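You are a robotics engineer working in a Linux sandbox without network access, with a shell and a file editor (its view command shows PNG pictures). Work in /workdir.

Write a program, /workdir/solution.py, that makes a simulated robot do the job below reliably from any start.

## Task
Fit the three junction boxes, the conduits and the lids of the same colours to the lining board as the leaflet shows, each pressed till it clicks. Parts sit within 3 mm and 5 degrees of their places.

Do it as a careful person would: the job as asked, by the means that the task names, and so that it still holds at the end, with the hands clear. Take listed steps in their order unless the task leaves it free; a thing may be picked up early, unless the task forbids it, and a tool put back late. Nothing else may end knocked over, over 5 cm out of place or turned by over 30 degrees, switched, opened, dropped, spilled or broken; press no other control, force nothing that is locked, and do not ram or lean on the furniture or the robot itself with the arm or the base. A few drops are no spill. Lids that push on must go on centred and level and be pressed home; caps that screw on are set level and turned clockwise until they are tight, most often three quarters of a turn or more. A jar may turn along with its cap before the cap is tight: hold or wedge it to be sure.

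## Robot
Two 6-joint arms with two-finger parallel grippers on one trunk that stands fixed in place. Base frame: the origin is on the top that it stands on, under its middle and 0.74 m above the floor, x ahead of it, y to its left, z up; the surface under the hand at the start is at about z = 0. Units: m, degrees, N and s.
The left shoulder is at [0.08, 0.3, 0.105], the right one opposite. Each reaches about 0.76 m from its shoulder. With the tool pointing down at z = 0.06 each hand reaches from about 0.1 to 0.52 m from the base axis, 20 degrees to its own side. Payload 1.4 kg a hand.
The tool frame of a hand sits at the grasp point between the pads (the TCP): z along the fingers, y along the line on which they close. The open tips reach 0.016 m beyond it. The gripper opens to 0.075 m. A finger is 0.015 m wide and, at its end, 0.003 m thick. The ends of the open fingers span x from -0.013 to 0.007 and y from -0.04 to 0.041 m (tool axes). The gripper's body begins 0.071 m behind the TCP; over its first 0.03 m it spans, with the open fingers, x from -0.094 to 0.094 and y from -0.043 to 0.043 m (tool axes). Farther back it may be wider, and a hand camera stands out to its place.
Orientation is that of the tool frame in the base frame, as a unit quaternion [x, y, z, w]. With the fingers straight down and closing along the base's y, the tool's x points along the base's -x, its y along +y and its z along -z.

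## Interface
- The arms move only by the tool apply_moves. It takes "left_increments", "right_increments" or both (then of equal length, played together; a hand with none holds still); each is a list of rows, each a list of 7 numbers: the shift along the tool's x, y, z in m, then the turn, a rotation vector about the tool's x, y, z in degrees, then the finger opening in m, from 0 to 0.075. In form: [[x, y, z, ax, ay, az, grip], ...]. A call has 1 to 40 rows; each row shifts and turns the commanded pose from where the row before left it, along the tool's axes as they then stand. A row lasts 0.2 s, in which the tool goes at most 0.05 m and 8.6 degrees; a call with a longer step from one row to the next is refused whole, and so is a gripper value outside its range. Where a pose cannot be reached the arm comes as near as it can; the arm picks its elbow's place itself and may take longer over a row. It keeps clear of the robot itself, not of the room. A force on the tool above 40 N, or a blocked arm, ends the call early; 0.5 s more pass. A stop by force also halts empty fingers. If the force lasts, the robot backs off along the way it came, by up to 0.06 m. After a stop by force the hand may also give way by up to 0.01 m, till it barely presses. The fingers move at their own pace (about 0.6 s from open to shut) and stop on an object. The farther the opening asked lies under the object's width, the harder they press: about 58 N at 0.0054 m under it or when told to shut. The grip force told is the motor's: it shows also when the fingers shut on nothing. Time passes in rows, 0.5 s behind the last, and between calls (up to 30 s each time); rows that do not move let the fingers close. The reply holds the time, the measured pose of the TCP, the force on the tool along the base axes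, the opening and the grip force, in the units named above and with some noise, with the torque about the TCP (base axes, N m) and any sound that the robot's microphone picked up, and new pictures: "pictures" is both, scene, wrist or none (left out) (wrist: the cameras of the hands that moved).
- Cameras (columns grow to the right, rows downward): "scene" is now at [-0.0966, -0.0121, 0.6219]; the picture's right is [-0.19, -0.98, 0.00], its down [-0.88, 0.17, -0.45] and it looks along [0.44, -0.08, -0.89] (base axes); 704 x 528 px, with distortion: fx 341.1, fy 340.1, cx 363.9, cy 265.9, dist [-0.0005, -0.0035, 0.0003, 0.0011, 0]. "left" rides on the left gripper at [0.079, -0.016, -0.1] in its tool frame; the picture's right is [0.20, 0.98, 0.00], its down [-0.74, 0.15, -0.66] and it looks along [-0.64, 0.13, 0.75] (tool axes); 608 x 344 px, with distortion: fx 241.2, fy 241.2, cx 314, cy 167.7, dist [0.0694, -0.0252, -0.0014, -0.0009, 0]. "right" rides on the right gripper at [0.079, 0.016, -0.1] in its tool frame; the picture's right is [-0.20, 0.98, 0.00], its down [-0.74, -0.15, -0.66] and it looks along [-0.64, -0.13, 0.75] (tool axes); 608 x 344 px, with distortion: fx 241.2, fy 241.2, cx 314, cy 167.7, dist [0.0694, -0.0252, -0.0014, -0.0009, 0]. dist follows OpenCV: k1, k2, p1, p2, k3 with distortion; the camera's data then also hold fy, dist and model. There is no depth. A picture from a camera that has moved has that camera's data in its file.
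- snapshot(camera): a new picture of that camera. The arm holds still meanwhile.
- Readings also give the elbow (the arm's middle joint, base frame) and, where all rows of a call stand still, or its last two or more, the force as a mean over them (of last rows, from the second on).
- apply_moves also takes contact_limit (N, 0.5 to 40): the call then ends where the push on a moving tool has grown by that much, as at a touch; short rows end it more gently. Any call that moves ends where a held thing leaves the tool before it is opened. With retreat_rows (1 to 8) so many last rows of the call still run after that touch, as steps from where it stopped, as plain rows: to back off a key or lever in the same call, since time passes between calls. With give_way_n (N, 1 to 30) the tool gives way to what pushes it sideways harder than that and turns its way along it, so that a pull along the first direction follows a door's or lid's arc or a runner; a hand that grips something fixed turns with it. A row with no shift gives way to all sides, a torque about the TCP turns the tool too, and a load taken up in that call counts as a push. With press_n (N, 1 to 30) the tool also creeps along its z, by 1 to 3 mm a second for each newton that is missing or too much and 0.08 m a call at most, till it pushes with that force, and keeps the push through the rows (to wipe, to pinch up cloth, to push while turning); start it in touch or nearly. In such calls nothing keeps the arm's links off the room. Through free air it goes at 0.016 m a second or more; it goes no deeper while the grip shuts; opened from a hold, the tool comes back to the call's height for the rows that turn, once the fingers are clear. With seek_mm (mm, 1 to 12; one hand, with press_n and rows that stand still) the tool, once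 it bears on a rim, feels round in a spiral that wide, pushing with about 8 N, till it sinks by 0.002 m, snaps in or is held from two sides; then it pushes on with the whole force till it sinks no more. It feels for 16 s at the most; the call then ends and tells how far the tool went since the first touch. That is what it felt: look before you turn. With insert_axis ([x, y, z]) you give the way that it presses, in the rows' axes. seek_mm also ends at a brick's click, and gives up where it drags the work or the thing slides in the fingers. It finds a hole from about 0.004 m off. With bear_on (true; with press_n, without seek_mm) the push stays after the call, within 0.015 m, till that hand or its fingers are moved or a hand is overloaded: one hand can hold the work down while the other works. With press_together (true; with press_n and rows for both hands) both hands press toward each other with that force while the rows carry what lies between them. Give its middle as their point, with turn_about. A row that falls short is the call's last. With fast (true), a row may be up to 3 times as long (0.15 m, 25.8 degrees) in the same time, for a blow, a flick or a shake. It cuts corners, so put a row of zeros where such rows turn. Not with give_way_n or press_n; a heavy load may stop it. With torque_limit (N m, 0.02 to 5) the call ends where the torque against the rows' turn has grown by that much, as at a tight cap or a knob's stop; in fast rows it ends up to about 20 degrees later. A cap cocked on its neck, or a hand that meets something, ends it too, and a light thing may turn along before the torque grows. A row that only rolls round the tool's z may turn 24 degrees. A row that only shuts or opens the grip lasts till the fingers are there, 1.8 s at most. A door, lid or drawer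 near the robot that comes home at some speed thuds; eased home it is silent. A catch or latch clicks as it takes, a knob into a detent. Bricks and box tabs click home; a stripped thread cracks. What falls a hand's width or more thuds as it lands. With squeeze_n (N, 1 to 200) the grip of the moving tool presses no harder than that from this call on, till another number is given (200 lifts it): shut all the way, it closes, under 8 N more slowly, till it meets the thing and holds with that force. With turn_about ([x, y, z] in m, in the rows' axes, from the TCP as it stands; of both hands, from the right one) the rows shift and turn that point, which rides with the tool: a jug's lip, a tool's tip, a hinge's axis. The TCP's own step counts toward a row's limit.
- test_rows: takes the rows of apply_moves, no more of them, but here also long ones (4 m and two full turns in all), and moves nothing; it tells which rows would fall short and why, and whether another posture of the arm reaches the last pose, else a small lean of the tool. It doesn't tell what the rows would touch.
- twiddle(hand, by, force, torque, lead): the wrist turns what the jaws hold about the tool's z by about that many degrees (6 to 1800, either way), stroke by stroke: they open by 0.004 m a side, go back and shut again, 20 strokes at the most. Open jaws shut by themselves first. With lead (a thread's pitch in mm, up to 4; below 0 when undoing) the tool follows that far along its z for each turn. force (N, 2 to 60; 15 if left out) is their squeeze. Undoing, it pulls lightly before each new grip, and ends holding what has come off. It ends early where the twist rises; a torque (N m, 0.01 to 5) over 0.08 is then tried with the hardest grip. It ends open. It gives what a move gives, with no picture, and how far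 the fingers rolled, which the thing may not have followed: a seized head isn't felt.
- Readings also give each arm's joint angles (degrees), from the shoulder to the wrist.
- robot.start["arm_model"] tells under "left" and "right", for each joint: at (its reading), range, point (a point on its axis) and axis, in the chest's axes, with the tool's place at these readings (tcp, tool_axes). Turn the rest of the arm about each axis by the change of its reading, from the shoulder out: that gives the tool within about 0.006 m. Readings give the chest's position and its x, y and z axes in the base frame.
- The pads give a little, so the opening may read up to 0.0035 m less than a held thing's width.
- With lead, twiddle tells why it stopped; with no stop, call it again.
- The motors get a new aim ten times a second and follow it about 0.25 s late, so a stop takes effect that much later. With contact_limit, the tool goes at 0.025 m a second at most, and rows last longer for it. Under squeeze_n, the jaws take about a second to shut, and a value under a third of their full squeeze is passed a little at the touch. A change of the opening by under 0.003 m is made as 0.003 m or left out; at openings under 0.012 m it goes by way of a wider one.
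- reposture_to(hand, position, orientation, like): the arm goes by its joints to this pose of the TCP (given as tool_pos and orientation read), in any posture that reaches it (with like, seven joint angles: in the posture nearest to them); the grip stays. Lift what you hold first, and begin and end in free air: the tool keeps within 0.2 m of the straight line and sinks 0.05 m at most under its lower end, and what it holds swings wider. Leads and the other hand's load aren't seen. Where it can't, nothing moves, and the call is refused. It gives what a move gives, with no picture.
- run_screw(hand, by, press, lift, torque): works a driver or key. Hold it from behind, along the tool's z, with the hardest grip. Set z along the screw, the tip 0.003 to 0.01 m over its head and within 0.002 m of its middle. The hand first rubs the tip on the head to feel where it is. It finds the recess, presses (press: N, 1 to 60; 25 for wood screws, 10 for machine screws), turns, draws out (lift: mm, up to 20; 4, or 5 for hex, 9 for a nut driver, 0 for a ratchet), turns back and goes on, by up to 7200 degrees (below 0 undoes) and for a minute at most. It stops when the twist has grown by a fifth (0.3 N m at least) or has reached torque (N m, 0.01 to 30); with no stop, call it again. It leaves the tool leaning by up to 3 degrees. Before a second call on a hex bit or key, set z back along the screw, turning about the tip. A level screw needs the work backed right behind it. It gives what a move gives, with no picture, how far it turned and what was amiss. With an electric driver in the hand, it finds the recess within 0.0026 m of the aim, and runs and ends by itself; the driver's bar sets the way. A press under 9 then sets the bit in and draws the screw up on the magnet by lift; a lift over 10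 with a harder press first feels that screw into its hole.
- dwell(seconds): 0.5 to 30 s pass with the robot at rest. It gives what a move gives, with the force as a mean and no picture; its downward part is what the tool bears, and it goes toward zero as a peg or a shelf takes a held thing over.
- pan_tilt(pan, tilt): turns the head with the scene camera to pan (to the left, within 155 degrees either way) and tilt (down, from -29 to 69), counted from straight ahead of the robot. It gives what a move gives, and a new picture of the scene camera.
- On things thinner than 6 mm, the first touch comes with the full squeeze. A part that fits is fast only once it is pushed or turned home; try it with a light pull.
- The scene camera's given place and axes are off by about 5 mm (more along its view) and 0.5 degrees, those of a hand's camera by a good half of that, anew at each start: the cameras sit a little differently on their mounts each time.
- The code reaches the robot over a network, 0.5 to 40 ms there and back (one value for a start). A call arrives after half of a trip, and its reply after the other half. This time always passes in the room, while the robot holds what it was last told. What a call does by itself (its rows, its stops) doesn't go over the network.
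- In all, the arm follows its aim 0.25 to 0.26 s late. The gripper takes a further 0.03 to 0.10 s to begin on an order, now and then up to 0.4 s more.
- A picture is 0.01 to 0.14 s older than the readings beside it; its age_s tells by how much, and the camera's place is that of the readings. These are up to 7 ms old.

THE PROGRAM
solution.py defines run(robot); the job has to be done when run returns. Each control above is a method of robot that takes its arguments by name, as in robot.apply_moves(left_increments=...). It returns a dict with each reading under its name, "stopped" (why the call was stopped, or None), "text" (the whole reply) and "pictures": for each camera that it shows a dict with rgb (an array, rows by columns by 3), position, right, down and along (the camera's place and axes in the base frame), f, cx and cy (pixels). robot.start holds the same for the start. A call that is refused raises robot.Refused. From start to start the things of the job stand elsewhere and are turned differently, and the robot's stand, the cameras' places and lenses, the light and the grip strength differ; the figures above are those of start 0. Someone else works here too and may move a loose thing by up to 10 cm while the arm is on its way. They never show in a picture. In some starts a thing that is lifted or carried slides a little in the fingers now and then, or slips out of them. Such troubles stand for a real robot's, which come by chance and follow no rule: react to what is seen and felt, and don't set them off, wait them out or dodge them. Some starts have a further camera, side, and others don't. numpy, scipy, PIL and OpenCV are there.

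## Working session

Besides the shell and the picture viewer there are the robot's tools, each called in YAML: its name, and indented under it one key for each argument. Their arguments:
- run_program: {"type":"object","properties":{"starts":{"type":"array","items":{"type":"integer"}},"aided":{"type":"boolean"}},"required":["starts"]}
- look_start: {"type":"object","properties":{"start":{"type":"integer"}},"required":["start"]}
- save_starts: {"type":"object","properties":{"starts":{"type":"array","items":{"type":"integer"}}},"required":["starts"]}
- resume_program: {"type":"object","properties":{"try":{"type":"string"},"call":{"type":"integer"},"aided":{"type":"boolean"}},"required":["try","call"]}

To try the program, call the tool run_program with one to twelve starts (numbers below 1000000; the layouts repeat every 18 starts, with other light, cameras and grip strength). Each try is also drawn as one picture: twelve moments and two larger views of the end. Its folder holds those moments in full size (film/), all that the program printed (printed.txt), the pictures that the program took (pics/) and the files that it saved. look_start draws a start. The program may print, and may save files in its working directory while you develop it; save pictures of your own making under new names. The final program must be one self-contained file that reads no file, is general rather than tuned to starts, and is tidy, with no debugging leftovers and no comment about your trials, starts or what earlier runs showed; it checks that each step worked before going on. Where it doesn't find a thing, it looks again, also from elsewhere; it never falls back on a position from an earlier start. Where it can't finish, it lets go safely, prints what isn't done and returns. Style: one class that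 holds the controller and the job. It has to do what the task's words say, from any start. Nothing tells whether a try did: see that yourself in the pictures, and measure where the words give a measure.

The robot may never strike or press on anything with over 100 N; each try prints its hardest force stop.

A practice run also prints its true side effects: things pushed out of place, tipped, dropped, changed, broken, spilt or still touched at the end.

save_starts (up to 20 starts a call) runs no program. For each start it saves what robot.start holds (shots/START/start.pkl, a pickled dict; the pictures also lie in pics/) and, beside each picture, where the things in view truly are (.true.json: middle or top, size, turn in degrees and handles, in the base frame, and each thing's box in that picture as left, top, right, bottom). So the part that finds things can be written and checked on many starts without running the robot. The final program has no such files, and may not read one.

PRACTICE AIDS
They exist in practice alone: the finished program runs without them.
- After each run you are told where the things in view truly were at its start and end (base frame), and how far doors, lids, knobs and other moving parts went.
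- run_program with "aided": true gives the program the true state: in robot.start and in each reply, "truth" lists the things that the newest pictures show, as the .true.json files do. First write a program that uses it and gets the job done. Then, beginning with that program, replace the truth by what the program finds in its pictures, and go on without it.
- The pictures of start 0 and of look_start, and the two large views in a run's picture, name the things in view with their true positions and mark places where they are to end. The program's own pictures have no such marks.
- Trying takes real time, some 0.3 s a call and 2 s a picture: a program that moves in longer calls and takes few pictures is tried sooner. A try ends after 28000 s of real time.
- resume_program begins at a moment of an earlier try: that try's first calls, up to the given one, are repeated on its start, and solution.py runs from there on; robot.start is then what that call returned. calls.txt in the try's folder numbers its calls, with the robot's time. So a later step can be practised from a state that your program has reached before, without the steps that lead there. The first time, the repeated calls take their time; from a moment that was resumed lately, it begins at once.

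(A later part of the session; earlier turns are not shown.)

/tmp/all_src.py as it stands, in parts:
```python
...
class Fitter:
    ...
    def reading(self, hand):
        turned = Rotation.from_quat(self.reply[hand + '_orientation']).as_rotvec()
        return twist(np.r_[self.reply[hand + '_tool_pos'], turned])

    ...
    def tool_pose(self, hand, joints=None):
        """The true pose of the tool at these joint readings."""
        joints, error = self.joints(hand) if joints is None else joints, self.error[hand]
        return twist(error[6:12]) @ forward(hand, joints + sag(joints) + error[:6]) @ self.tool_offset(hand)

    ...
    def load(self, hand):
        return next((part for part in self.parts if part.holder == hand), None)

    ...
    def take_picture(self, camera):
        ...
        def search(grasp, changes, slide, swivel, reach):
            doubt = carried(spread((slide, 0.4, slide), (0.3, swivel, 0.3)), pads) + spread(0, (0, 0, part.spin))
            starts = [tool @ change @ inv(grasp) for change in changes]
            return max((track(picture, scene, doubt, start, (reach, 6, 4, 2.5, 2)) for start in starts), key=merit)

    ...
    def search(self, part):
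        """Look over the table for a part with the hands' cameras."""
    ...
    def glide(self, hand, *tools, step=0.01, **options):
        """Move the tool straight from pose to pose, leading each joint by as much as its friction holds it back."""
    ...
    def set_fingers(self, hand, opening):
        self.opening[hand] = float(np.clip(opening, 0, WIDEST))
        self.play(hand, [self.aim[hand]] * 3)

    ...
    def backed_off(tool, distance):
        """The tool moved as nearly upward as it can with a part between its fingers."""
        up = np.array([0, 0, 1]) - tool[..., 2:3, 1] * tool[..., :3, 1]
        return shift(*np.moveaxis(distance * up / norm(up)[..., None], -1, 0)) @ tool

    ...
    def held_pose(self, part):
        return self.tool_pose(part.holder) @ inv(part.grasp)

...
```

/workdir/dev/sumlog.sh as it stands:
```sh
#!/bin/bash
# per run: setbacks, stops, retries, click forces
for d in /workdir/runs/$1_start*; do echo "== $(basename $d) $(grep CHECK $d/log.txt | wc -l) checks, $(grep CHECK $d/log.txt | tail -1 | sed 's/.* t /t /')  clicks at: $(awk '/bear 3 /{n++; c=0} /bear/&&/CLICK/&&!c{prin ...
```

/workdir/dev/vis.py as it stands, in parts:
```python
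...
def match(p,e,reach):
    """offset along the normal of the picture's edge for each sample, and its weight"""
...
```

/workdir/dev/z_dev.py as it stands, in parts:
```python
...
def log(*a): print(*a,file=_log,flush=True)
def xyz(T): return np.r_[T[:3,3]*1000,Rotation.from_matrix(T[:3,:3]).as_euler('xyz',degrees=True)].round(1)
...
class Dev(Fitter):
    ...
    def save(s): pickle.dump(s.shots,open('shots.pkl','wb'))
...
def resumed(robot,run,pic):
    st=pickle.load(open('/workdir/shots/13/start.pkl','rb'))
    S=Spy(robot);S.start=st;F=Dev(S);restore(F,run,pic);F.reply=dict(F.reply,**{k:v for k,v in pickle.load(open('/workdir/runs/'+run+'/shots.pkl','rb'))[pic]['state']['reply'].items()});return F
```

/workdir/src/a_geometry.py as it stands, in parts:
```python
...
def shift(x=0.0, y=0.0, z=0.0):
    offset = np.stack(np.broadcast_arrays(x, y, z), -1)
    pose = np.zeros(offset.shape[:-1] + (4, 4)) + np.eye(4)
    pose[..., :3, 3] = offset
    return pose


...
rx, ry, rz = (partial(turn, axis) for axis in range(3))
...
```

```bash
cd /workdir; dev/sumlog.sh 032; grep -v "settle\|sight board" runs/032_start43/log.txt | sed 's/  */ /g' | cut -c1-190 | sed -n 1,90p
```

```text
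== 032_start42 9 checks, t 695.9 real 1025  clicks at: 20 25 20 4 8 4 12 12 16 
== 032_start43 1 checks, t 162.8 real 252  clicks at: 20 
19:SETBACK #24 orange box it is not where it was seen
83: #98 apply_moves {} {'heard': 'thud, thud, thud'}
86:SETBACK #101 blue box it is not where it was seen
96:SETBACK #147 blue box it is not to be seen
106:SETBACK #193 blue box it is not to be seen
116:SETBACK #239 blue box it is not to be seen
126:SETBACK #285 blue box it is not to be seen
136:SETBACK #331 blue box it is not to be seen
== 032_start46 9 checks, t 774.4 real 1169  clicks at: 20 25 25 4 20 20 12 16 16 
== 032_start48 9 checks, t 683.5 real 980  clicks at: 20 20 20 4 12 12 12 16 12 
== 032_start50 9 checks, t 755.1 real 1129  clicks at: 25 25 20 35 8 4 12 12 16 
48: #61 apply_moves {} STOP stopped in row 6 (right hand): the arm was blocked
50: #62 apply_moves {} STOP stopped in row 12 (right hand): the arm was blocked
77:SETBACK #86 blue box it is not where it was seen
188: #190 apply_moves {} {'heard': 'pop'}
== 032_start53 9 checks, t 751.6 real 1177  clicks at: 25 20 20 8 8 4 16 12 12 
 pic0 #15 sight rack True fit 0.68 753 moved [-0.5 7. 0. -0. -0. 2.7] cam [ 1.4 1.1 -0.9 0. -0.1 -0.2]
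 pic2 #15 sight orange box True fit 0.75 0.93 0.73 0.82 319 moved [ 0.3 -1.4 0. 0. 0. 86.7] cam [ 0.1 -0.2 0. -0. -0. 0. ]
 pic2 #15 sight blue box True fit 0.58 0.65 0.82 0.78 282 moved [ -0.7 -0.7 -0. -0. -0. -179.3] cam [-0. 0. -0. 0. 0. 0.]
 pic2 #15 sight green box True fit 0.78 0.65 0.64 0.74 361 moved [ 1.4 -0.5 -0. 0. 0. 4.8] cam [-0.1 0. -0.1 0. 0. 0. ]
 pic2 #15 sight orange lid True fit 0.89 137 moved [-0.6 -1.7 0. -0. -0. 3.4] cam [ 0.1 -0.1 0. -0. -0. 0. ]
 pic1 #15 sight blue lid True fit 0.90 133 moved [-0.5 -1.5 0. 0. 0. 0.8] cam [ 0.1 -0.3 0. -0. -0. 0. ]
 pic1 #15 sight green lid True fit 0.91 127 moved [-0.3 -1.9 0. 0. -0. 1.8] cam [-0. -0. 0. -0. 0. -0.]
 plan orange box left final cost 0.4 q [-82. 19. 101. 52. -5. -31.] -> [ 14. -14. 130. 62. 8. 76.] 0.2s
 pic3 fingers fit 0.78 129 [ 0.8 -0.5 1.7 -0.1 0. 0.1]
 vantage [ 0. -3. -12. 15. -0. -0.]
 pic6 #24 sight orange box False fit 0.19 0.23 0.25 0.22 295 moved [-0. 0. -0. 0. 0. -0.] cam [ 0. 0. -0. 0. 0. 0.]
SETBACK #24 orange box it is not where it was seen
 #25 fingers 0.08 0.075 0.0
 #26 glide True err [-0.1 1.3 1.3] 0.12 F [-0.7, 6.2, -4.0]
 pic7 #38 sight rack True fit 0.70 753 moved [-0.3 7.4 0. -0. -0. 2.7] cam [ 0.2 0.2 -0.4 -0. -0. -0.2]
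 pic8 #38 sight orange box True fit 0.74 0.94 0.76 0.82 326 moved [ 0.9 -0.4 0. 0. -0. 87.1] cam [ 0.2 -0.2 0.1 -0. -0. 0. ]
 pic9 #38 sight blue box True fit 0.60 0.69 0.82 0.76 282 moved [ -0.5 -0.8 -0. -0. -0. -179.3] cam [ 0.1 -0.1 0. -0. -0. 0. ]
 pic9 #38 sight green box True fit 0.76 0.67 0.62 0.71 360 moved [ 1. 0.8 -0. -0. 0. 3.9] cam [-0. 0. -0. 0. 0. -0.]
 pic9 #38 sight orange lid True fit 0.88 137 moved [-0.5 -1.8 0. -0. -0. 3. ] cam [ 0.1 -0.1 0. -0. -0. 0. ]
 pic8 #38 sight blue lid True fit 0.90 133 moved [-0.4 -1.4 0. 0. 0. 1.2] cam [ 0. -0. -0. -0. 0. 0.]
 pic8 #38 sight green lid True fit 0.91 127 moved [-0.2 -1.8 0. 0. -0. 1.6] cam [-0. -0. 0. -0. 0. -0.]
 plan orange box left stage [140. 0. 12. 0. 0. 180.] cost 1.9 q [-84. 30. 86. 61. -3. 59.] -> [-68. 14. 110. 54. -3. 67.] 2.1s
 vantage [ 4. 4. -19. 21. -9. -4.]
 pic10 #41 sight orange box True fit 0.87 0.74 0.80 0.72 369 moved [-1.5 -1.5 0. 0. -0. 0.1] cam [-0.6 -2.4 0.2 -0.3 0.1 0.1]
 plan orange box left final cost 1.1 q [-87. 15. 108. 33. -13. -25.] -> [ 0. -17. 133. 63. 22. 88.] 0.1s
 pic11 #43 sight orange box True fit 0.85 390 moved [ 0.4 0.7 -0. 0. -0. -0.2] cam [ 0.3 0.8 -0.8 0.1 0.1 0.1]
 pic12 #46 sight orange box True fit 0.86 390 moved [-0.3 -0.4 0. -0. -0. 0.1] cam [-0.3 0. 0.2 -0. 0. 0. ]
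 #47 glide True err [-0.7 0.6 1.6] 0.39 F [-0.2, 0.3, 1.8]
 #47 reach True err [-0.7 0.6 1.6] F [-0.2, 0.3, 1.8]
 #48 fingers 0 0.0551 50.9
 #49 glide True err [ 0.4 2.1 -0.1] 0.34 F [-1.1, -4.5, -1.5]
 pic13 load True fit 0.82 9 in tool [ 1.1 0.2 0.2 -0. 0.7 -0. ]
 pic14 load True fit 0.82 9 in tool [ 1.2 0.2 0.1 -0. 0.7 0. ]
 #56 glide True err [-0.3 0.2 -1.2] 0.33 F [-2.1, 0.7, -1.1]
 #57 bear 3 True [-0.8 -0.7 6.1 -0.1 0.3 -0.1] F [-1.3, 0.7, -0.4]
 #58 bear 4 True [-0.3 -0.8 1.8 -0.2 0.1 -0.3] F [2.4, 0.1, 4.6]
 #59 bear 8 True [-0.6 -0.7 1.5 -0.3 0.3 -0.1] F [0.9, -0.9, 8.8]
 #60 bear 12 True [-0.6 -1.3 1.2 -0.4 0.2 -0.1] F [0.7, -0.8, 13.7]
 #61 bear 16 True [-0.9 -1.8 0.7 -0.5 0.1 -0.1] F [-0.7, -0.6, 14.6]
 #62 apply_moves {} {'heard': 'snap'}
 #62 bear 20 True CLICK [-1.2 -1.4 -0.6 -0.6 0.3 -0.1] F [1.2, 1.8, 18.5]
 #63 bear 1 True CLICK [ 0.1 -0.2 0.9 -0.2 0. -0.2] F [2.0, 1.6, 1.7]
 #64 fingers 0.0696 0.069 0.0
 #65 glide True err [ 0.1 -0.2 1.3] 0.32 F [0.5, 0.0, -1.5]
 pic15 #66 sight orange box True fit 0.88 0.82 0.74 0.74 362 moved [-0.1 -0. 1.1 -0. -0.1 -0.7] cam [ 0. -0. 0. -0. -0. -0.]
 CHECK orange box t 162.8 real 252
 plan blue box right stage [ 160. -100. 12. 0. 0. -45.] cost 2.4 q [ 30. 43. 65. 59. -10. -38.] -> [ 63. -14. 136. 41. -4. -18.] 2.1s
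 pic16 fingers fit 0.84 123 [ 4.3 1.8 -3.7 0.1 0. -0.1]
 vantage [ -0. 1. -17. 16. 0. 0.]
 pic19 #78 sight blue box True fit 0.94 0.78 0.62 0.76 395 moved [-0.4 4.6 0. 0. -0. -0.1] cam [-1.2 0.2 -0.3 0.3 0. 0.1]
 plan blue box right stage [ 160. -100. 12. 0. 0. -45.] cost 1.0 q [ 28. 44. 64. 62. -10. -44.] -> [ 62. -14. 137. 43. -4. -23.] 2.0s
 pic20 #80 sight blue box True fit 0.92 394 moved [ 0. 0.2 -0. 0. -0. -0. ] cam [-0.1 0.4 -0.2 0.1 0. 0. ]
 pic21 #82 sight blue box True fit 0.90 394 moved [-0.5 -0.4 0. 0. -0. 0.1] cam [-0.3 0.1 0.3 0. 0. 0. ]
 #83 glide True err [-1.3 -0.5 -3.9] 0.35 F [2.5, 1.9, 0.4]
 #85 reach True err [ 0.1 0.6 -0.2] F [0.1, -0.6, -1.5]
 #86 fingers 0 0.0551 50.9
 #87 glide True err [-0.1 -1.4 -1.7] 0.16 F [-4.1, -2.5, -2.7]
 pic22 load True fit 0.80 9 in tool [ 0.5 -0.2 -0.7 0. -0.3 -0. ]
 #93 glide True err [ 0.7 0.2 16.9] 0.67 F [-1.5, -1.6, 26.3]
 #94 fingers 0.074 0.0745 0.1
 #95 glide True err [-1.6 -4.1 -4.8] 1.44 F [-0.1, 0.1, -1.8]
 plan blue box left final cost 0.5 q [-75. 34. 79. 58. 1. 28.] -> [-47. 8. 109. 56. 3. 46.] 0.1s
 #98 apply_moves {} {'heard': 'thud, thud, thud'}
 vantage [ -2. -10. -6. 7. 6. 1.]
 pic23 #101 sight blue box False fit 0.00 0.00 0.00 0.00 372 moved [0. 0. 0. 0. 0. 0.] cam [-0. 0. 0. -0. 0. 0.]
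SETBACK #101 blue box it is not where it was seen
 #102 fingers 0.08 0.075 0.1
 pic24 #114 sight rack True fit 0.70 753 moved [-0.7 7.2 0. -0. -0. 2.7] cam [ 0.1 0.2 -0.4 -0. -0. -0.2]
 pic26 #114 sight green box True fit 0.75 0.63 0.49 0.62 361 moved [ 1.5 -0.4 -0. 0. 0. 5. ] cam [-0. -0.2 -0. -0. 0. 0. ]
 pic26 #114 sight orange lid True fit 0.88 137 moved [-0.7 -1.8 0. -0. -0. 3.5] cam [ 0. -0.1 0. -0. -0. 0. ]
 pic25 #114 sight blue lid True fit 0.89 133 moved [-0.5 -1. 0. 0. -0. 1.5] cam [ 0.1 -0.2 0. -0. -0. 0. ]
 pic25 #114 sight green lid True fit 0.92 127 moved [ 0.5 -2.7 0. 0. -0. 1.6] cam [-0. -0.1 0. -0. 0. -0. ]
SETBACK #147 blue box it is not to be seen
 #148 fingers 0.0795 0.0745 0.1
 pic38 #160 sight rack True fit 0.72 754 moved [-0.4 7.2 0. -0. -0. 2.8] cam [ 0. 0.2 -0.2 -0. -0. -0.2]
 pic40 #160 sight green box True fit 0.76 0.65 0.56 0.70 360 moved [ 0.4 1.9 -0. -0. 0. 3.8] cam [-0. -0.1 -0. -0. 0. 0. ]
 pic40 #160 sight orange lid True fit 0.93 137 moved [-0.4 -2. 0. -0. 0. 3.3] cam [ 0.1 -0.1 0. -0. -0. 0. ]
 pic39 #160 sight blue lid True fit 0.93 133 moved [-0.4 -1.5 0. 0. 0. 1.7] cam [ 0.1 -0.2 0. -0. -0. 0. ]
 pic39 #160 sight green lid True fit 0.87 127 moved [-0.4 -2.1 0. 0. 0. 3.2] cam [-0. -0. 0. -0. 0. -0.]
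SETBACK #193 blue box it is not to be seen
 #194 fingers 0.0795 0.0745 0.0
 pic52 #206 sight rack True fit 0.71 753 moved [-0.3 7.3 0. -0. -0. 2.7] cam [-0.1 0.2 -0.2 -0. -0. -0.2]
 pic54 #206 sight green box True fit 0.73 0.59 0.47 0.70 361 moved [ 1.4 0.3 -0. 0. 0. 5.5] cam [-0. -0.2 0. -0. 0. 0. ]
 pic54 #206 sight orange lid True fit 0.91 137 moved [-0.6 -1.9 0. -0. -0. 3.2] cam [ 0. -0.1 0. -0. -0. 0. ]
 pic53 #206 sight blue lid True fit 0.89 133 moved [-0.4 -1.3 0. 0. 0. 1. ] cam [ 0.1 -0.2 0. -0. -0. 0. ]
 pic53 #206 sight green lid True fit 0.88 127 moved [ 0.3 -2.4 0. 0. -0. 1.5] cam [-0. -0. 0. -0. 0. -0.]
SETBACK #239 blue box it is not to be seen
 #240 fingers 0.0795 0.0745 0.0
 pic66 #252 sight rack True fit 0.71 754 moved [-0.4 7.6 0. -0. -0. 2.8] cam [ 0.1 0.1 -0.2 -0. -0. -0.2]
 pic68 #252 sight green box True fit 0.74 0.60 0.55 0.73 360 moved [ 1.1 0.2 -0. 0. 0. 4.2] cam [-0. -0.1 -0. -0. 0. 0. ]
```

View /workdir/runs/032_start43/film.png

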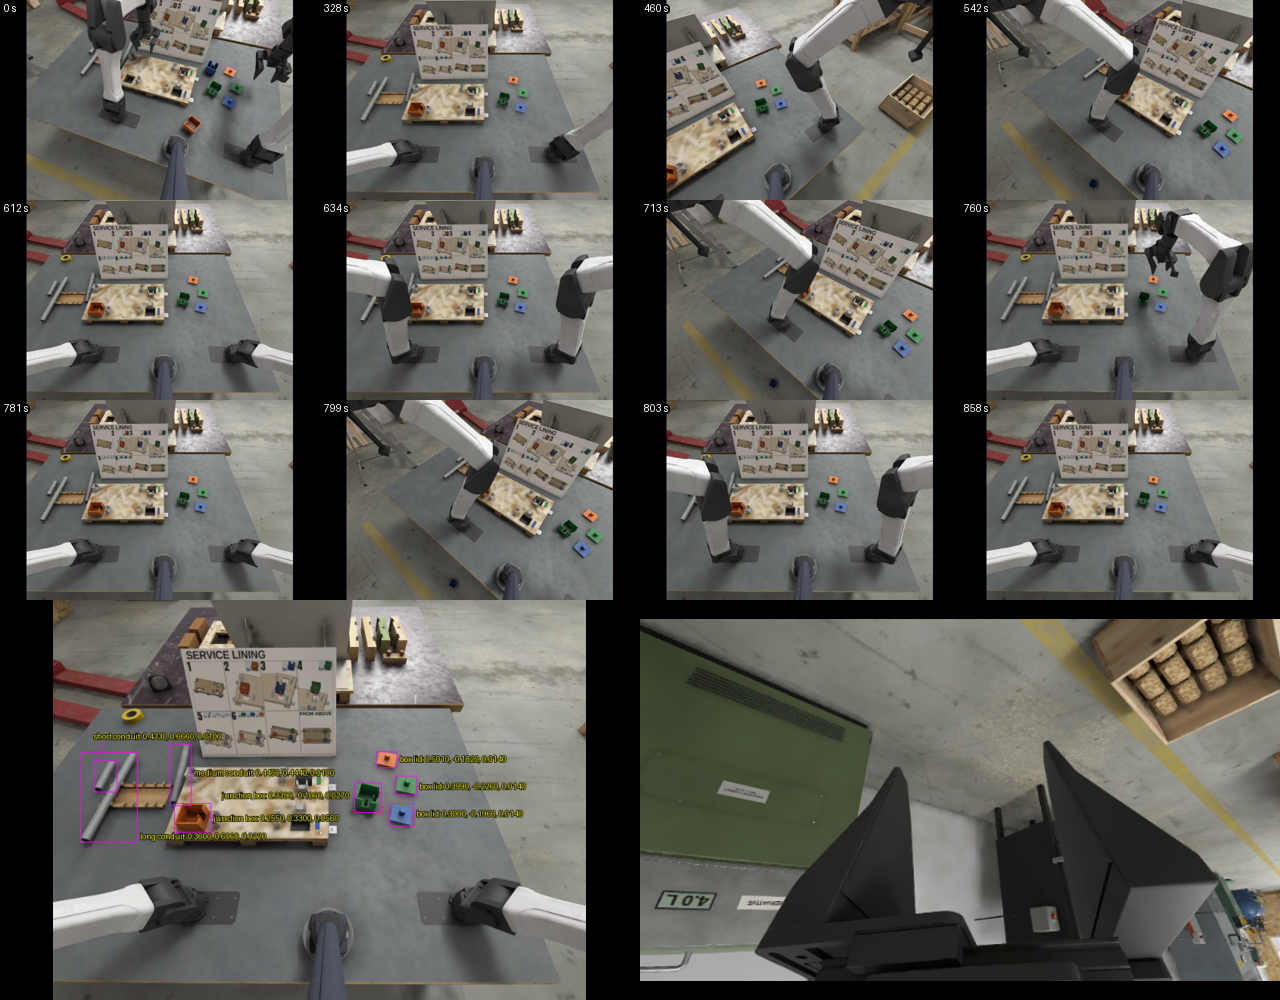

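```bash
cd /workdir; sed -n 76,86p runs/032_start43/log.txt | cut -c1-200; sed -n 84,102p runs/032_start43/calls.txt; ls runs/032_start43/film; cd dev; OMP_NUM_THREADS=1 python3 ov.py 032_start43 '[19,21,22,23]' 2 1.3; python3 - <<'E'
import pickle
S=pickle.load(open('/workdir/runs/032_start43/shots.pkl','rb'))
for i in (21,22,23): print(i,[(t['name'],t['centre']) for t in S[i]['truth'] or []])
E
```

```text
  #87 glide True err [-0.1 -1.4 -1.7] 0.16 F [-4.1, -2.5, -2.7]
  pic22 load True fit 0.80 9 in tool [ 0.5 -0.2 -0.7  0.  -0.3 -0. ]
  settle 3 err [0.9 1.6 1.3] 0.58
  #93 glide True err [ 0.7  0.2 16.9] 0.67 F [-1.5, -1.6, 26.3]
  #94 fingers 0.074 0.0745 0.1
  #95 glide True err [-1.6 -4.1 -4.8] 1.44 F [-0.1, 0.1, -1.8]
 plan blue box left final cost 0.5 q [-75.  34.  79.  58.   1.  28.] -> [-47.   8. 109.  56.   3.  46.] 0.1s
   #98 apply_moves {}   {'heard': 'thud, thud, thud'}
  vantage [ -2. -10.  -6.   7.   6.   1.]
  pic23 #101 sight blue box False fit 0.00 0.00 0.00 0.00 372 moved [0. 0. 0. 0. 0. 0.] cam [-0.  0.  0. -0.  0.  0.]
SETBACK #101 blue box it is not where it was seen
84 205.2 s apply_moves
85 206.4 s apply_moves
86 207.9 s apply_moves
87 209.4 s apply_moves
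88 212.6 s apply_moves
89 212.7 s snapshot
90 216.5 s apply_moves
91 219.4 s apply_moves
92 222.4 s apply_moves
93 224.1 s apply_moves
94 225.4 s apply_moves
95 227.2 s apply_moves
96 229.4 s apply_moves
97 235.8 s apply_moves
98 238.1 s apply_moves
99 246.4 s apply_moves
100 249.3 s apply_moves
101 249.3 s snapshot
102 250.9 s apply_moves
00_0s.png
01_328s.png
02_460s.png
03_542s.png
04_612s.png
05_634s.png
06_713s.png
07_760s.png
08_781s.png
09_799s.png
10_803s.png
11_858s.png
21 [('junction box', [0.255, 0.33, 0.056]), ('box lid', [0.501, -0.182, 0.014]), ('junction box', [0.474, -0.072, 0.027]), ('box lid', [0.3, -0.196, 0.014]), ('junction box', [0.339, -0.106, 0.027]), ('box lid', [0.399, -0.226, 0.014]), ('long conduit', [0.36, 0.606, 0.022]), ('medium conduit', [0.445, 0.444, 0.01]), ('short conduit', [0.433, 0.666, 0.01]), ('leaflet', [0.611, 0.188, 0.133])]
22 [('junction box', [0.255, 0.33, 0.056]), ('box lid', [0.501, -0.182, 0.014]), ('junction box', [0.161, -0.104, 0.056]), ('box lid', [0.3, -0.196, 0.014]), ('junction box', [0.339, -0.106, 0.027]), ('box lid', [0.399, -0.226, 0.014]), ('long conduit', [0.36, 0.606, 0.022]), ('medium conduit', [0.445, 0.444, 0.01]), ('short conduit', [0.433, 0.666, 0.01])]
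23 [('junction box', [0.255, 0.33, 0.056]), ('box lid', [0.501, -0.182, 0.014]), ('junction box', [-0.205, 0.293, -0.713]), ('box lid', [0.3, -0.196, 0.014]), ('junction box', [0.339, -0.106, 0.027]), ('box lid', [0.399, -0.226, 0.014]), ('long conduit', [0.36, 0.606, 0.022]), ('medium conduit', [0.445, 0.444, 0.01]), ('short conduit', [0.433, 0.666, 0.01])]
```

View /workdir/view/a.png

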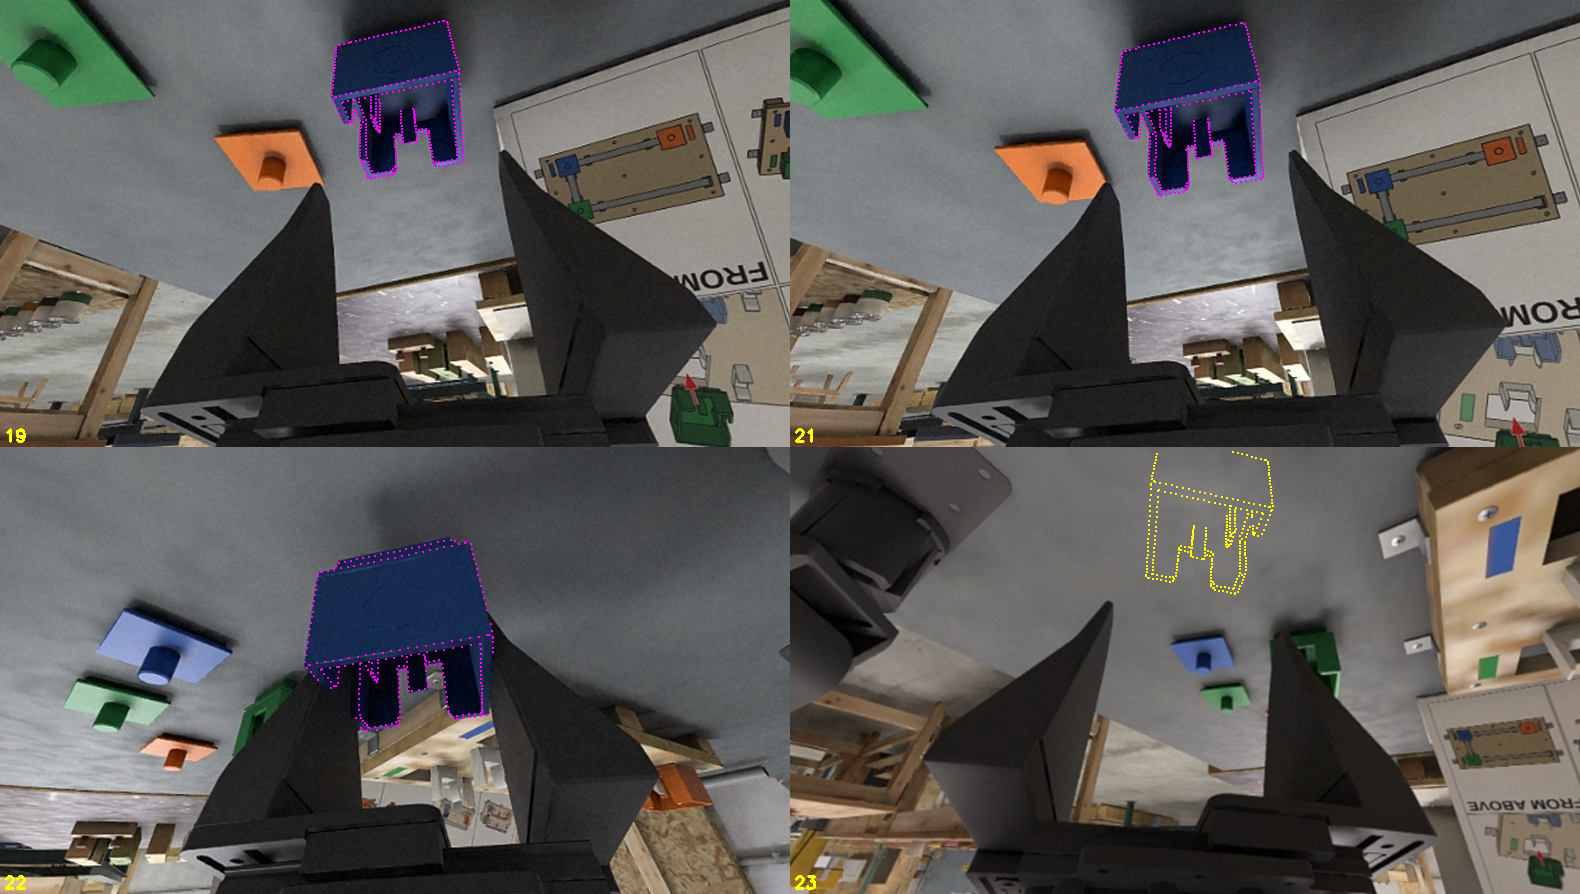

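```bash
cd /workdir; cat > dev/r9.py <<'E'
def run(robot):
    F=resumed(robot,'032_start43',22);F.reply=robot.start;h='right';p=F.parts[1]
    F.aim[h]=F.reading(h);F.last_place[h]=F.reading(h)@F.mount[h]
    def look(tag):
        F.take_picture(h);print(tag,F.reply['right_force'],F.reply['right_finger_gap'],xyz(F.tool_pose(h)),[(t['centre'],t.get('size'),t.get('turn')) for t in F.robot.truth if t['name']=='junction box']);F.take_picture('scene')
    try:
        site=shift(0.16,-0.1,0.012)@rz(-45)
        look('before')
        F.glide(h, shift(z=-0.004) @ site @ p.grasp, step=0.004);look('down')
        tool = F.tool_pose(h);p.pose, p.holder = F.held_pose(p), None
        F.set_fingers(h, 0.074);look('open')
        F.glide(h, F.backed_off(F.tool_pose(h), p.hover));look('up')
    finally: F.save()
E
./mk r9
```

```text
(no output)
```

resume_program:
  try: "032_start43"
  call: 92
  aided: true

```text
start 43: the program ran to its end; ended at 228 s after 11 calls; force stops 0; side effects: none; picture: runs/033_start43/film.png
truly, at the start (base frame, m): junction box middle [0.116, -0.04, 0.027], turned 66.0 degrees; box lid middle [0.501, -0.182, 0.014], turned -16.0 degrees; junction box middle [0.474, -0.072, 0.027], turned 171.0 degrees; box lid middle [0.3, -0.196, 0.014], turned -107.0 degrees; junction box middle [0.339, -0.106, 0.027], turned -17.0 degrees; box lid middle [0.399, -0.226, 0.014], turned 75.0 degrees; long conduit middle [0.36, 0.606, 0.022], turned 0.0 degrees; medium conduit middle [0.445, 0.444, 0.01], turned 8.0 degrees; short conduit middle [0.433, 0.666, 0.01], turned 94.0 degrees; leaflet middle [0.611, 0.188, 0.133], turned -89.0 degrees
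truly, at the end (base frame, m): junction box middle [0.255, 0.33, 0.056], turned -90.0 degrees; box lid middle [0.501, -0.182, 0.014], turned -16.0 degrees; junction box middle [0.176, -0.118, 0.027], turned -168.0 degrees; box lid middle [0.3, -0.196, 0.014], turned -107.0 degrees; junction box middle [0.339, -0.106, 0.027], turned -17.0 degrees; box lid middle [0.399, -0.226, 0.014], turned 75.0 degrees; long conduit middle [0.36, 0.606, 0.022], turned 0.0 degrees; medium conduit middle [0.445, 0.444, 0.01], turned 8.0 degrees; short conduit middle [0.433, 0.666, 0.01], turned 94.0 degrees
before [0.6, -0.7, 2.5] 0.0444 [ 158.9 -100.5   51.3  179.9   16.6 -134.9] [([0.255, 0.33, 0.056], [0.056, 0.056, 0.053], None), ([0.164, -0.104, 0.027], [0.056, 0.056, 0.053], None), ([0.339, -0.106, 0.027], [0.056, 0.056, 0.053], None)]
down [-1.5, -2.3, 24.8] 0.0444 [ 158.8 -100.7   48.1  180.    17.2 -135. ] [([0.255, 0.33, 0.056], [0.056, 0.056, 0.053], None), ([0.164, -0.104, 0.026], [0.056, 0.056, 0.053], None), ([0.339, -0.106, 0.027], [0.056, 0.056, 0.053], None)]
open [-0.6, -1.4, 11.8] 0.0745 [ 157.4 -105.3   35.6 -179.3   16.1 -134.9] [([0.255, 0.33, 0.056], [0.056, 0.056, 0.053], None), ([0.168, -0.119, 0.033], [0.056, 0.056, 0.053], None)]
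up [0.7, -0.8, -3.0] 0.0745 [ 155.4 -108.3   83.3 -178.9   14.6 -134.7] [([0.255, 0.33, 0.056], [0.056, 0.056, 0.053], None), ([0.176, -0.118, 0.027], [0.056, 0.056, 0.053], None), ([0.339, -0.106, 0.027], [0.056, 0.056, 0.053], None)]
```

```bash
cd /workdir/dev; OMP_NUM_THREADS=1 python3 ov.py 033_start43 '[0,2,4,6]' 2 1.1
```

```text
(no output)
```

View /workdir/view/a.png

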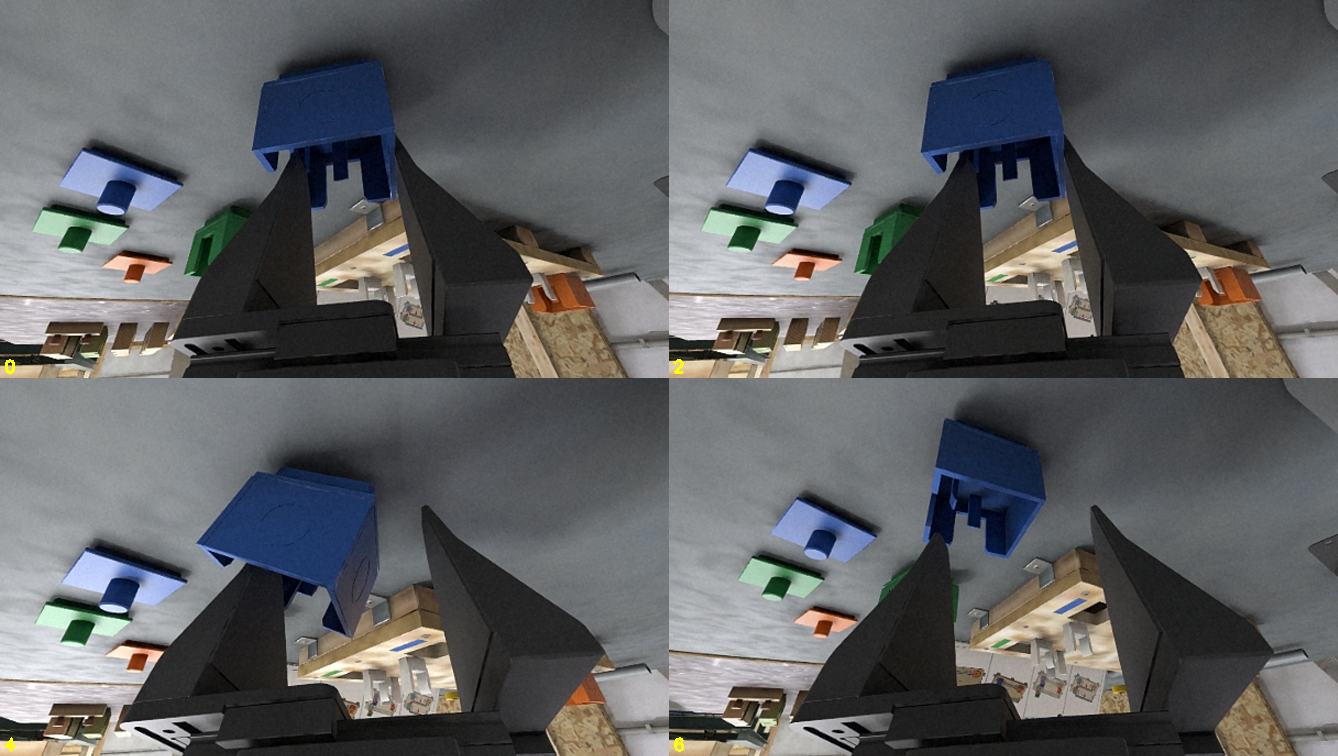

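```bash
cd /workdir; python3 - <<'E'
import re,glob,numpy as np
n={}
for f in sorted(glob.glob('runs/02[5-9]_*/log.txt')+glob.glob('runs/03[02]_*/log.txt')):
    name=None;prev=None;after=False;first=False
    for l in open(f):
        m=re.match(r' plan (\w+ \w+)',l)
        if m: name=m.group(1)
        if 'fingers 0 ' in l: prev=np.zeros(6);after=False;n[name.split()[1]]=n.get(name.split()[1],0)+1
        if 'bear' in l: after=True
        m=re.search(r'pic(\d+) load (\w+) fit ([\d.]+) \d+ in tool \[(.*)\]',l)
        if m and not after:
            v=np.array(m.group(4).split(),float)
            if np.hypot(v[0],v[2])>3.5 or abs(v[4])>3.5 or m.group(2)=='False': print(f[5:-8],name,m.group(1),m.group(2),m.group(3),v)
print(n)
E
```

```text
026_start29 blue box 28 True 0.68 [-3.3 -0.2  2.3 -0.   1.2 -0.1]
026_start29 blue box 29 True 0.65 [-3.1 -0.1  1.7 -0.   0.9 -0. ]
027_start34 orange box 16 True 0.67 [-0.5  0.2  3.7  0.   3.   0. ]
029_start34 orange box 14 True 0.75 [2.1 0.3 8.4 0.1 0.3 0.1]
029_start39 blue box 18 True 0.76 [-3.  -0.3  2.6 -0.   1.3  0. ]
029_start39 blue box 19 True 0.74 [-2.9 -0.3  2.6 -0.   1.5  0. ]
029_start41 orange box 8 True 0.69 [ 3.3  0.6  3.5  0.1 -1.7  0.1]
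029_start41 orange box 9 True 0.74 [ 3.4  0.5  3.6  0.1 -1.9  0.1]
030_start43 short conduit 30 True 0.82 [-0.4 -0.  -1.6  0.   5.   0. ]
030_start47 blue box 21 True 0.81 [ 0.9 -0.3 -3.8 -0.   0.2  0. ]
030_start50 short conduit 35 True 0.65 [ 2.9  0.1 -5.1 -0.  -5.1 -0. ]
030_start50 medium conduit 40 True 0.96 [ 1.1  0.3  3.5  0.  -1.3  0.1]
030_start51 blue box 16 True 0.79 [-3.6 -0.2  0.7 -0.1  0.   0. ]
030_start51 blue box 17 True 0.79 [-3.6 -0.2  0.8 -0.   0.1  0. ]
030_start52 orange box 14 True 0.84 [ 1.9  0.2  6.2  0.1 -0.7 -0.1]
030_start52 medium conduit 36 True 0.94 [  2.5   0.1   2.1  -0.  -11.3  -0.1]
030_start53 blue box 24 True 0.61 [-2.6  0.2  2.7  0.   0.9 -0. ]
030_start53 blue box 25 True 0.63 [-2.6  0.1  2.9  0.   1.1 -0. ]
032_start42 orange box 9 True 0.74 [-0.1  0.1  6.5 -0.  -0.9  0. ]
032_start42 blue box 23 True 0.74 [ 1.9  0.1  3.6 -0.   1.3 -0. ]
032_start48 green box 30 True 0.78 [ 3.   0.4  3.6  0.1 -0.4 -0. ]
032_start48 green box 31 True 0.80 [ 3.2  0.4  3.5  0.1 -0.3  0. ]
032_start48 green box 32 True 0.80 [ 3.1  0.4  3.6  0.1 -0.4  0.1]
032_start50 short conduit 41 True 0.67 [ 3.2  0.1 -5.   0.  -4.7 -0. ]
032_start50 medium conduit 47 True 0.95 [ 1.7  0.3  3.4  0.  -1.8  0. ]
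032_start53 blue box 24 True 0.73 [ 1.8  0.8 14.5  0.1 -2.7  0.1]
032_start53 blue box 28 True 0.66 [-1.9 -0.1  3.1 -0.   1.5 -0.1]
032_start53 blue box 30 True 0.66 [-1.8 -0.1  3.1 -0.   1.7 -0. ]
032_start53 blue box 31 True 0.64 [-1.9 -0.1  3.  -0.   1.6 -0.1]
{'box': 163, 'conduit': 108, 'lid': 108}
```

```bash
cd /workdir; sed -n 38,80p runs/032_start50/log.txt | grep -v "sight board" | sed 's/  */ /g' | cut -c1-330; echo ...; sed -n 165,205p runs/032_start50/log.txt | grep -v "sight board" | sed 's/  */ /g' | cut -c1-170
```

```text
 settle 3 err [-1.3 -0.3 1.5] 0.20
 pic15 load True fit 0.75 17 in tool [ 0.1 -0.1 0.4 -0. 0.3 -0. ]
 #55 glide True err [1. 0.6 2.8] 0.58 F [-1.8, -2.7, 0.4]
 #56 bear 3 True [ 0.1 -1.1 1.3 -0.7 0.2 -0.7] F [-0.5, -1.9, 0.0]
 #57 bear 4 True [ 1.6 -1.3 0.8 -0.1 -0.1 -0.3] F [1.6, 4.7, 5.4]
 #58 bear 8 True [ 0.6 -1.5 -0.6 -0.5 -0.1 -0.2] F [0.8, 2.8, 9.3]
 #59 bear 12 True [ 0.3 -2.4 -2. -0.7 -0.1 -0.3] F [0.2, -0.2, 11.4]
 #60 bear 16 True [-0.7 -3.9 -3.6 -1.3 -0.1 -0.2] F [-0.1, -1.2, 15.4]
 #61 apply_moves {} STOP stopped in row 6 (right hand): the arm was blocked; the commanded pose is now the measured one {}
 #61 bear 20 False [-0.1 -0.3 1.2 -0.1 0.2 -0.1] F [-0.6, 0.2, 1.5]
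 #62 apply_moves {} STOP stopped in row 12 (right hand): the arm was blocked; the commanded pose is now the measured one {'heard': 'snap'}
 #62 bear 25 False CLICK [ 0.2 -0.6 -0.2 -0.1 -0.1 -0.2] F [2.3, 4.9, 2.6]
 #63 bear 1 True CLICK [ 0.3 -0.9 -0.4 -0.1 -0.1 -0.2] F [0.8, 1.8, 3.0]
 #64 fingers 0.0646 0.0651 0.1
 #65 glide True err [-1.8 -5.3 -9.9] 1.82 F [-2.7, -3.5, -2.0]
 pic16 #66 sight orange box True fit 0.87 0.82 0.77 0.83 315 moved [ 0.1 -0.2 0.4 -0.9 -0.1 -0.4] cam [-0. -0. 0. -0. 0. 0.]
 CHECK orange box t 156.9 real 249
 plan blue box right final cost 1.2 q [13. 45. 63. 62. 12. 40.] -> [ 53. 12. 105. 55. -10. -50.] 0.2s
 vantage [ -0. 2. -19. 17. 0. 0.]
 pic17 #68 sight blue box True fit 0.80 0.91 0.81 0.70 431 moved [ 0.3 -4.5 0. -0. 0. 83.7] cam [ 0.2 -0.7 0.2 0.1 0.1 0. ]
 plan blue box right stage [ 220. -200. 12. 0. 0. 90.] cost 1.3 q [13. 45. 62. 61. 10. 34.] -> [ 31. -19. 141. 46. -6. -28.] 2.0s
 pic18 #70 sight blue box True fit 0.90 405 moved [-0.4 0.1 0. -0. 0. -0.3] cam [0.1 0. 0.1 0.1 0. 0. ]
 settle 2 err [ 0.8 -0.2 0.9] 0.09
 pic19 #73 sight blue box True fit 0.87 405 moved [ 0.8 -0.4 0. -0. 0. 0.2] cam [-0.2 -0.1 -0. 0.1 -0. -0. ]
 #74 glide True err [ 0.4 -1.2 0.6] 0.26 F [-2.9, -0.7, -1.4]
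 #74 reach True err [ 0.4 -1.2 0.6] F [-2.9, -0.7, -1.4]
 #75 fingers 0 0.055 58.0
 #76 glide True err [-1. -1.5 -6.1] 0.50 F [-5.1, -1.0, -3.0]
 pic20 load True fit 0.75 17 in tool [-0.5 -0.2 0.6 -0. 1.2 -0. ]
 settle 3 err [1.1 1.1 0.7] 0.32
 #82 glide True err [-1.2 -0.4 3.5] 0.40 F [-2.8, 0.6, 7.6]
 #83 fingers 0.073 0.0729 0.0
 #84 glide True err [-0.1 -0.4 1.9] 0.19 F [0.6, -0.4, -2.8]
 plan blue box right final cost 0.8 q [ 34. -12. 136. 53. 9. 58.] -> [ 50. 16. 99. 61. -4. -47.] 0.1s
 vantage [ 6. 3. -16. 20. -8. -6.]
 pic21 #86 sight blue box False fit 0.13 0.15 0.20 0.19 504 moved [0. 0. 0. 0. 0. 0.] cam [0. 0. 0. 0. 0. 0.]
SETBACK #86 blue box it is not where it was seen
 #87 fingers 0.0779 0.0729 0.1
 #88 glide True err [-0.1 -1. 2.3] 0.27 F [-0.3, 0.9, -1.1]
...
 #172 fingers 0 0.0188 57.8
 #173 glide True err [ 0.6 -0.1 0.1] 0.11 F [-0.5, 1.4, -2.0]
 pic41 load True fit 0.67 25 in tool [ 3.2 0.1 -5. 0. -4.7 -0. ]
 pic41 #175 sight blue box True fit 0.77 147 moved [ 0.1 0. 0.1 0. -0.1 -0. ] cam [ 0.1 -0.2 0. -0. -0. 0. ]
 pic41 #175 sight green box True fit 0.74 81 moved [ 0.2 0.2 0.1 -0.1 0.1 -0.1] cam [-0.1 -0. 0. 0. -0. 0. ]
 settle 2 err [ 0.9 -0.4 -0.5] 0.28
 pic42 load True fit 0.78 17 in tool [ 0.6 0.2 -0.3 0. -0.4 -0. ]
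 pic42 #178 sight blue box True fit 0.81 144 moved [-0. -0. 0.1 0.1 -0. -0.1] cam [ 0.1 -0.1 0.1 -0. -0. -0. ]
 pic42 #178 sight green box False fit 0.38 55 moved [ 0. 0. -0. 0. 0. -0.] cam [-0. 0. -0. -0. 0. -0.]
 #179 glide True err [-1.1 0.6 1.1] 0.27 F [1.3, -1.8, 1.1]
 #180 bear 3 True [ 0.3 1.8 8.4 -0.1 0.2 0. ] F [-1.2, -0.2, -1.3]
 #181 bear 4 True [-0.8 1.3 3.4 -0.2 0.1 0.1] F [2.5, -2.8, 5.0]
 #182 bear 8 True [-0.2 2. 2.3 0.2 -0. 0.1] F [-2.2, 1.2, 6.2]
 #183 bear 12 True [-0.7 2.1 1.7 0.3 -0. 0.1] F [-1.8, 1.5, 11.5]
 #184 bear 16 True [-1. 2.2 1.1 0.4 -0.1 -0. ] F [-2.5, 1.8, 14.6]
 #185 bear 20 True [-0.5 2.9 0.4 0.9 -0.3 0.1] F [-0.6, -0.6, 18.6]
 #186 bear 25 True [-0.7 3.1 -0.4 1.1 -0.3 0.1] F [-2.7, 1.3, 23.2]
 #187 bear 25 True [-0.5 3.2 -1. 1. -1.2 0.2] F [-4.8, 3.2, 21.8]
 #188 bear 30 True [-2.2 4.7 -7.3 2. -0.9 0.2] F [-5.4, 2.3, 25.1]
 #189 apply_moves {} {'heard': 'snap'}
 #189 bear 35 True CLICK [-2. 5.2 -9.1 3.1 -1.8 0.7] F [-8.4, 1.7, 28.9]
 #190 apply_moves {} {'heard': 'pop'}
 #190 bear 1 True [-0.8 1.3 2. 0.5 -0.9 0.6] F [-2.3, -0.8, -0.4]
 #191 fingers 0.025 0.0246 0.1
 #192 glide True err [-1. 0.3 0.3] 0.38 F [0.9, 0.2, -1.4]
 pic43 #193 sight short conduit True fit 0.83 77 moved [-0.2 0.5 0.7 -0. -0.1 0.1] cam [-0. -0. 0. -0. -0. 0.]
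 CHECK short conduit t 442.5 real 647
 plan medium conduit left final cost 0.0 q [ 23. 19. 103. 50. -1. -25.] -> [-53. -2. 118. 51. 4. -40.] 2.6s
 vantage [ 2. -2. -6. 27. 8. -1.]
 pic44 #195 sight medium conduit True fit 0.93 156 moved [-8.2 2.6 1.5 0. 0.2 0.1] cam [-0.4 -0.2 0.5 0.1 -0. 0. ]
 plan medium conduit left final cost -1.5 q [ 23. 17. 105. 50. -1. -25.] -> [-53. -2. 118. 51. 4. -40.] 2.7s
 pic45 #197 sight medium conduit True fit 0.89 151 moved [-0. -0.3 0.2 -0. 0.3 -0. ] cam [ 0.2 -0.2 0.2 -0. 0. 0. ]
 settle 3 err [0.7 0.2 0.6] 0.17
 pic46 #201 sight medium conduit True fit 0.90 147 moved [-0. 0.9 -0. 0. 0.4 0.2] cam [-0.3 0. 0. -0. -0. -0. ]
 #202 glide True err [-1.2 0.4 -1.4] 0.27 F [-0.9, -0.8, 0.4]
 #202 reach True err [-1.2 0.4 -1.4] F [-0.9, -0.8, 0.4]
 #203 fingers 0 0.0185 57.9
 #204 glide True err [-0.3 -1.1 -1.8] 0.39 F [1.2, 0.7, -1.9]
```

```bash
cd /workdir; grep -h -o "'heard': '[^']*'" runs/02[3-9]*/log.txt runs/03*/log.txt | sort | uniq -c; grep -B2 -A3 "pop" runs/02[3-9]*/log.txt runs/03*/log.txt | sed 's/  */ /g; s/^runs.//; s/.log.txt//' | cut -c1-150 | head -70; sed -n 150,165p runs/032_start50/log.txt | sed 's/  */ /g' | cut -c1-150
```

```text
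      3 'heard': 'pop'
    330 'heard': 'snap'
      1 'heard': 'thud'
      1 'heard': 'thud, thud'
      1 'heard': 'thud, thud, thud'
030_start48- #173 apply_moves {} {'heard': 'snap'}
030_start48- #173 bear 20 True CLICK [-1.7 -0.2 -2.3 -0.3 0.6 0.2] F [2.1, 0.9, 16.5]
030_start48: #174 apply_moves {} {'heard': 'pop'}
030_start48- #174 bear 1 True [0.2 0.5 0.2 0.1 0.1 0. ] F [-0.6, -0.4, 0.5]
030_start48- #175 apply_moves {} {'heard': 'snap'}
030_start48- #175 fingers 0.0634 0.0633 0.1
--
030_start50- #174 apply_moves {} {'heard': 'snap'}
030_start50- #174 bear 25 True CLICK [-0.4 3.6 -1.8 2.2 -1.1 0.3] F [-6.3, 3.0, 21.0]
030_start50: #175 apply_moves {} {'heard': 'pop'}
030_start50- #175 bear 1 True [-0.4 1.2 2.3 0.7 -0.6 0.3] F [-0.8, -0.3, 0.0]
030_start50- #176 fingers 0.025 0.0246 0.0
030_start50- #177 glide True err [ 0.3 -0.7 0.9] 0.36 F [-3.4, 2.8, -2.3]
--
032_start50- #189 apply_moves {} {'heard': 'snap'}
032_start50- #189 bear 35 True CLICK [-2. 5.2 -9.1 3.1 -1.8 0.7] F [-8.4, 1.7, 28.9]
032_start50: #190 apply_moves {} {'heard': 'pop'}
032_start50- #190 bear 1 True [-0.8 1.3 2. 0.5 -0.9 0.6] F [-2.3, -0.8, -0.4]
032_start50- #191 fingers 0.025 0.0246 0.1
032_start50- #192 glide True err [-1. 0.3 0.3] 0.38 F [0.9, 0.2, -1.4]
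 #156 bear 1 True CLICK [-0.5 0.6 0. -0. 0.1 0.1] F [0.0, 0.7, -0.8]
 #157 fingers 0.0641 0.0641 0.0
 #158 glide True err [ 1.1 -0.2 0.2] 0.33 F [-4.4, -3.6, -3.0]
 pic37 #159 sight board True fit 0.79 378 moved [-0. -0. -0. 0. 0. -0.] cam [ 0.3 0.2 -0.1 -0. 0. -0. ]
 pic37 #159 sight green box True fit 0.89 0.73 0.62 0.74 370 moved [ 0.2 -0.1 0.6 -0.1 -0.1 -0.2] cam [-0. -0. 0. 0. 0. 0.]
 CHECK green box t 358.2 real 543
 plan short conduit left final cost 0.1 q [ 14. -4. 133. 43. -1. -20.] -> [-47. 28. 81. 57. -0. 46.] 3.4s
 vantage [ -1. 1. -13. 22. 3. 1.]
 pic38 #165 sight short conduit True fit 0.47 74 moved [-4.3 -0.7 0. -0. -0.1 4.2] cam [ 0.2 -0.2 0.3 0. -0. 0. ]
 plan short conduit left final cost -1.4 q [ 14. -5. 134. 44. -0. -16.] -> [-47. 29. 81. 57. -0. 46.] 3.8s
 pic39 #167 sight short conduit True fit 0.55 117 moved [0. 0.1 0.2 0. 0. 0.1] cam [ 1. -3.6 -2.3 0.1 0. 0. ]
 settle 2 err [0.5 0.3 0.4] 0.25
 pic40 #170 sight short conduit True fit 0.58 116 moved [ 0. -0.3 0.1 -0. 0. -0.3] cam [ 0.1 -0.2 0.2 0. 0. 0. ]
 #171 glide True err [-0.4 -0.3 -1.8] 0.31 F [-0.4, 0.3, 2.5]
 #171 reach True err [-0.4 -0.3 -1.8] F [-0.4, 0.3, 2.5]
 #172 fingers 0 0.0188 57.8
```

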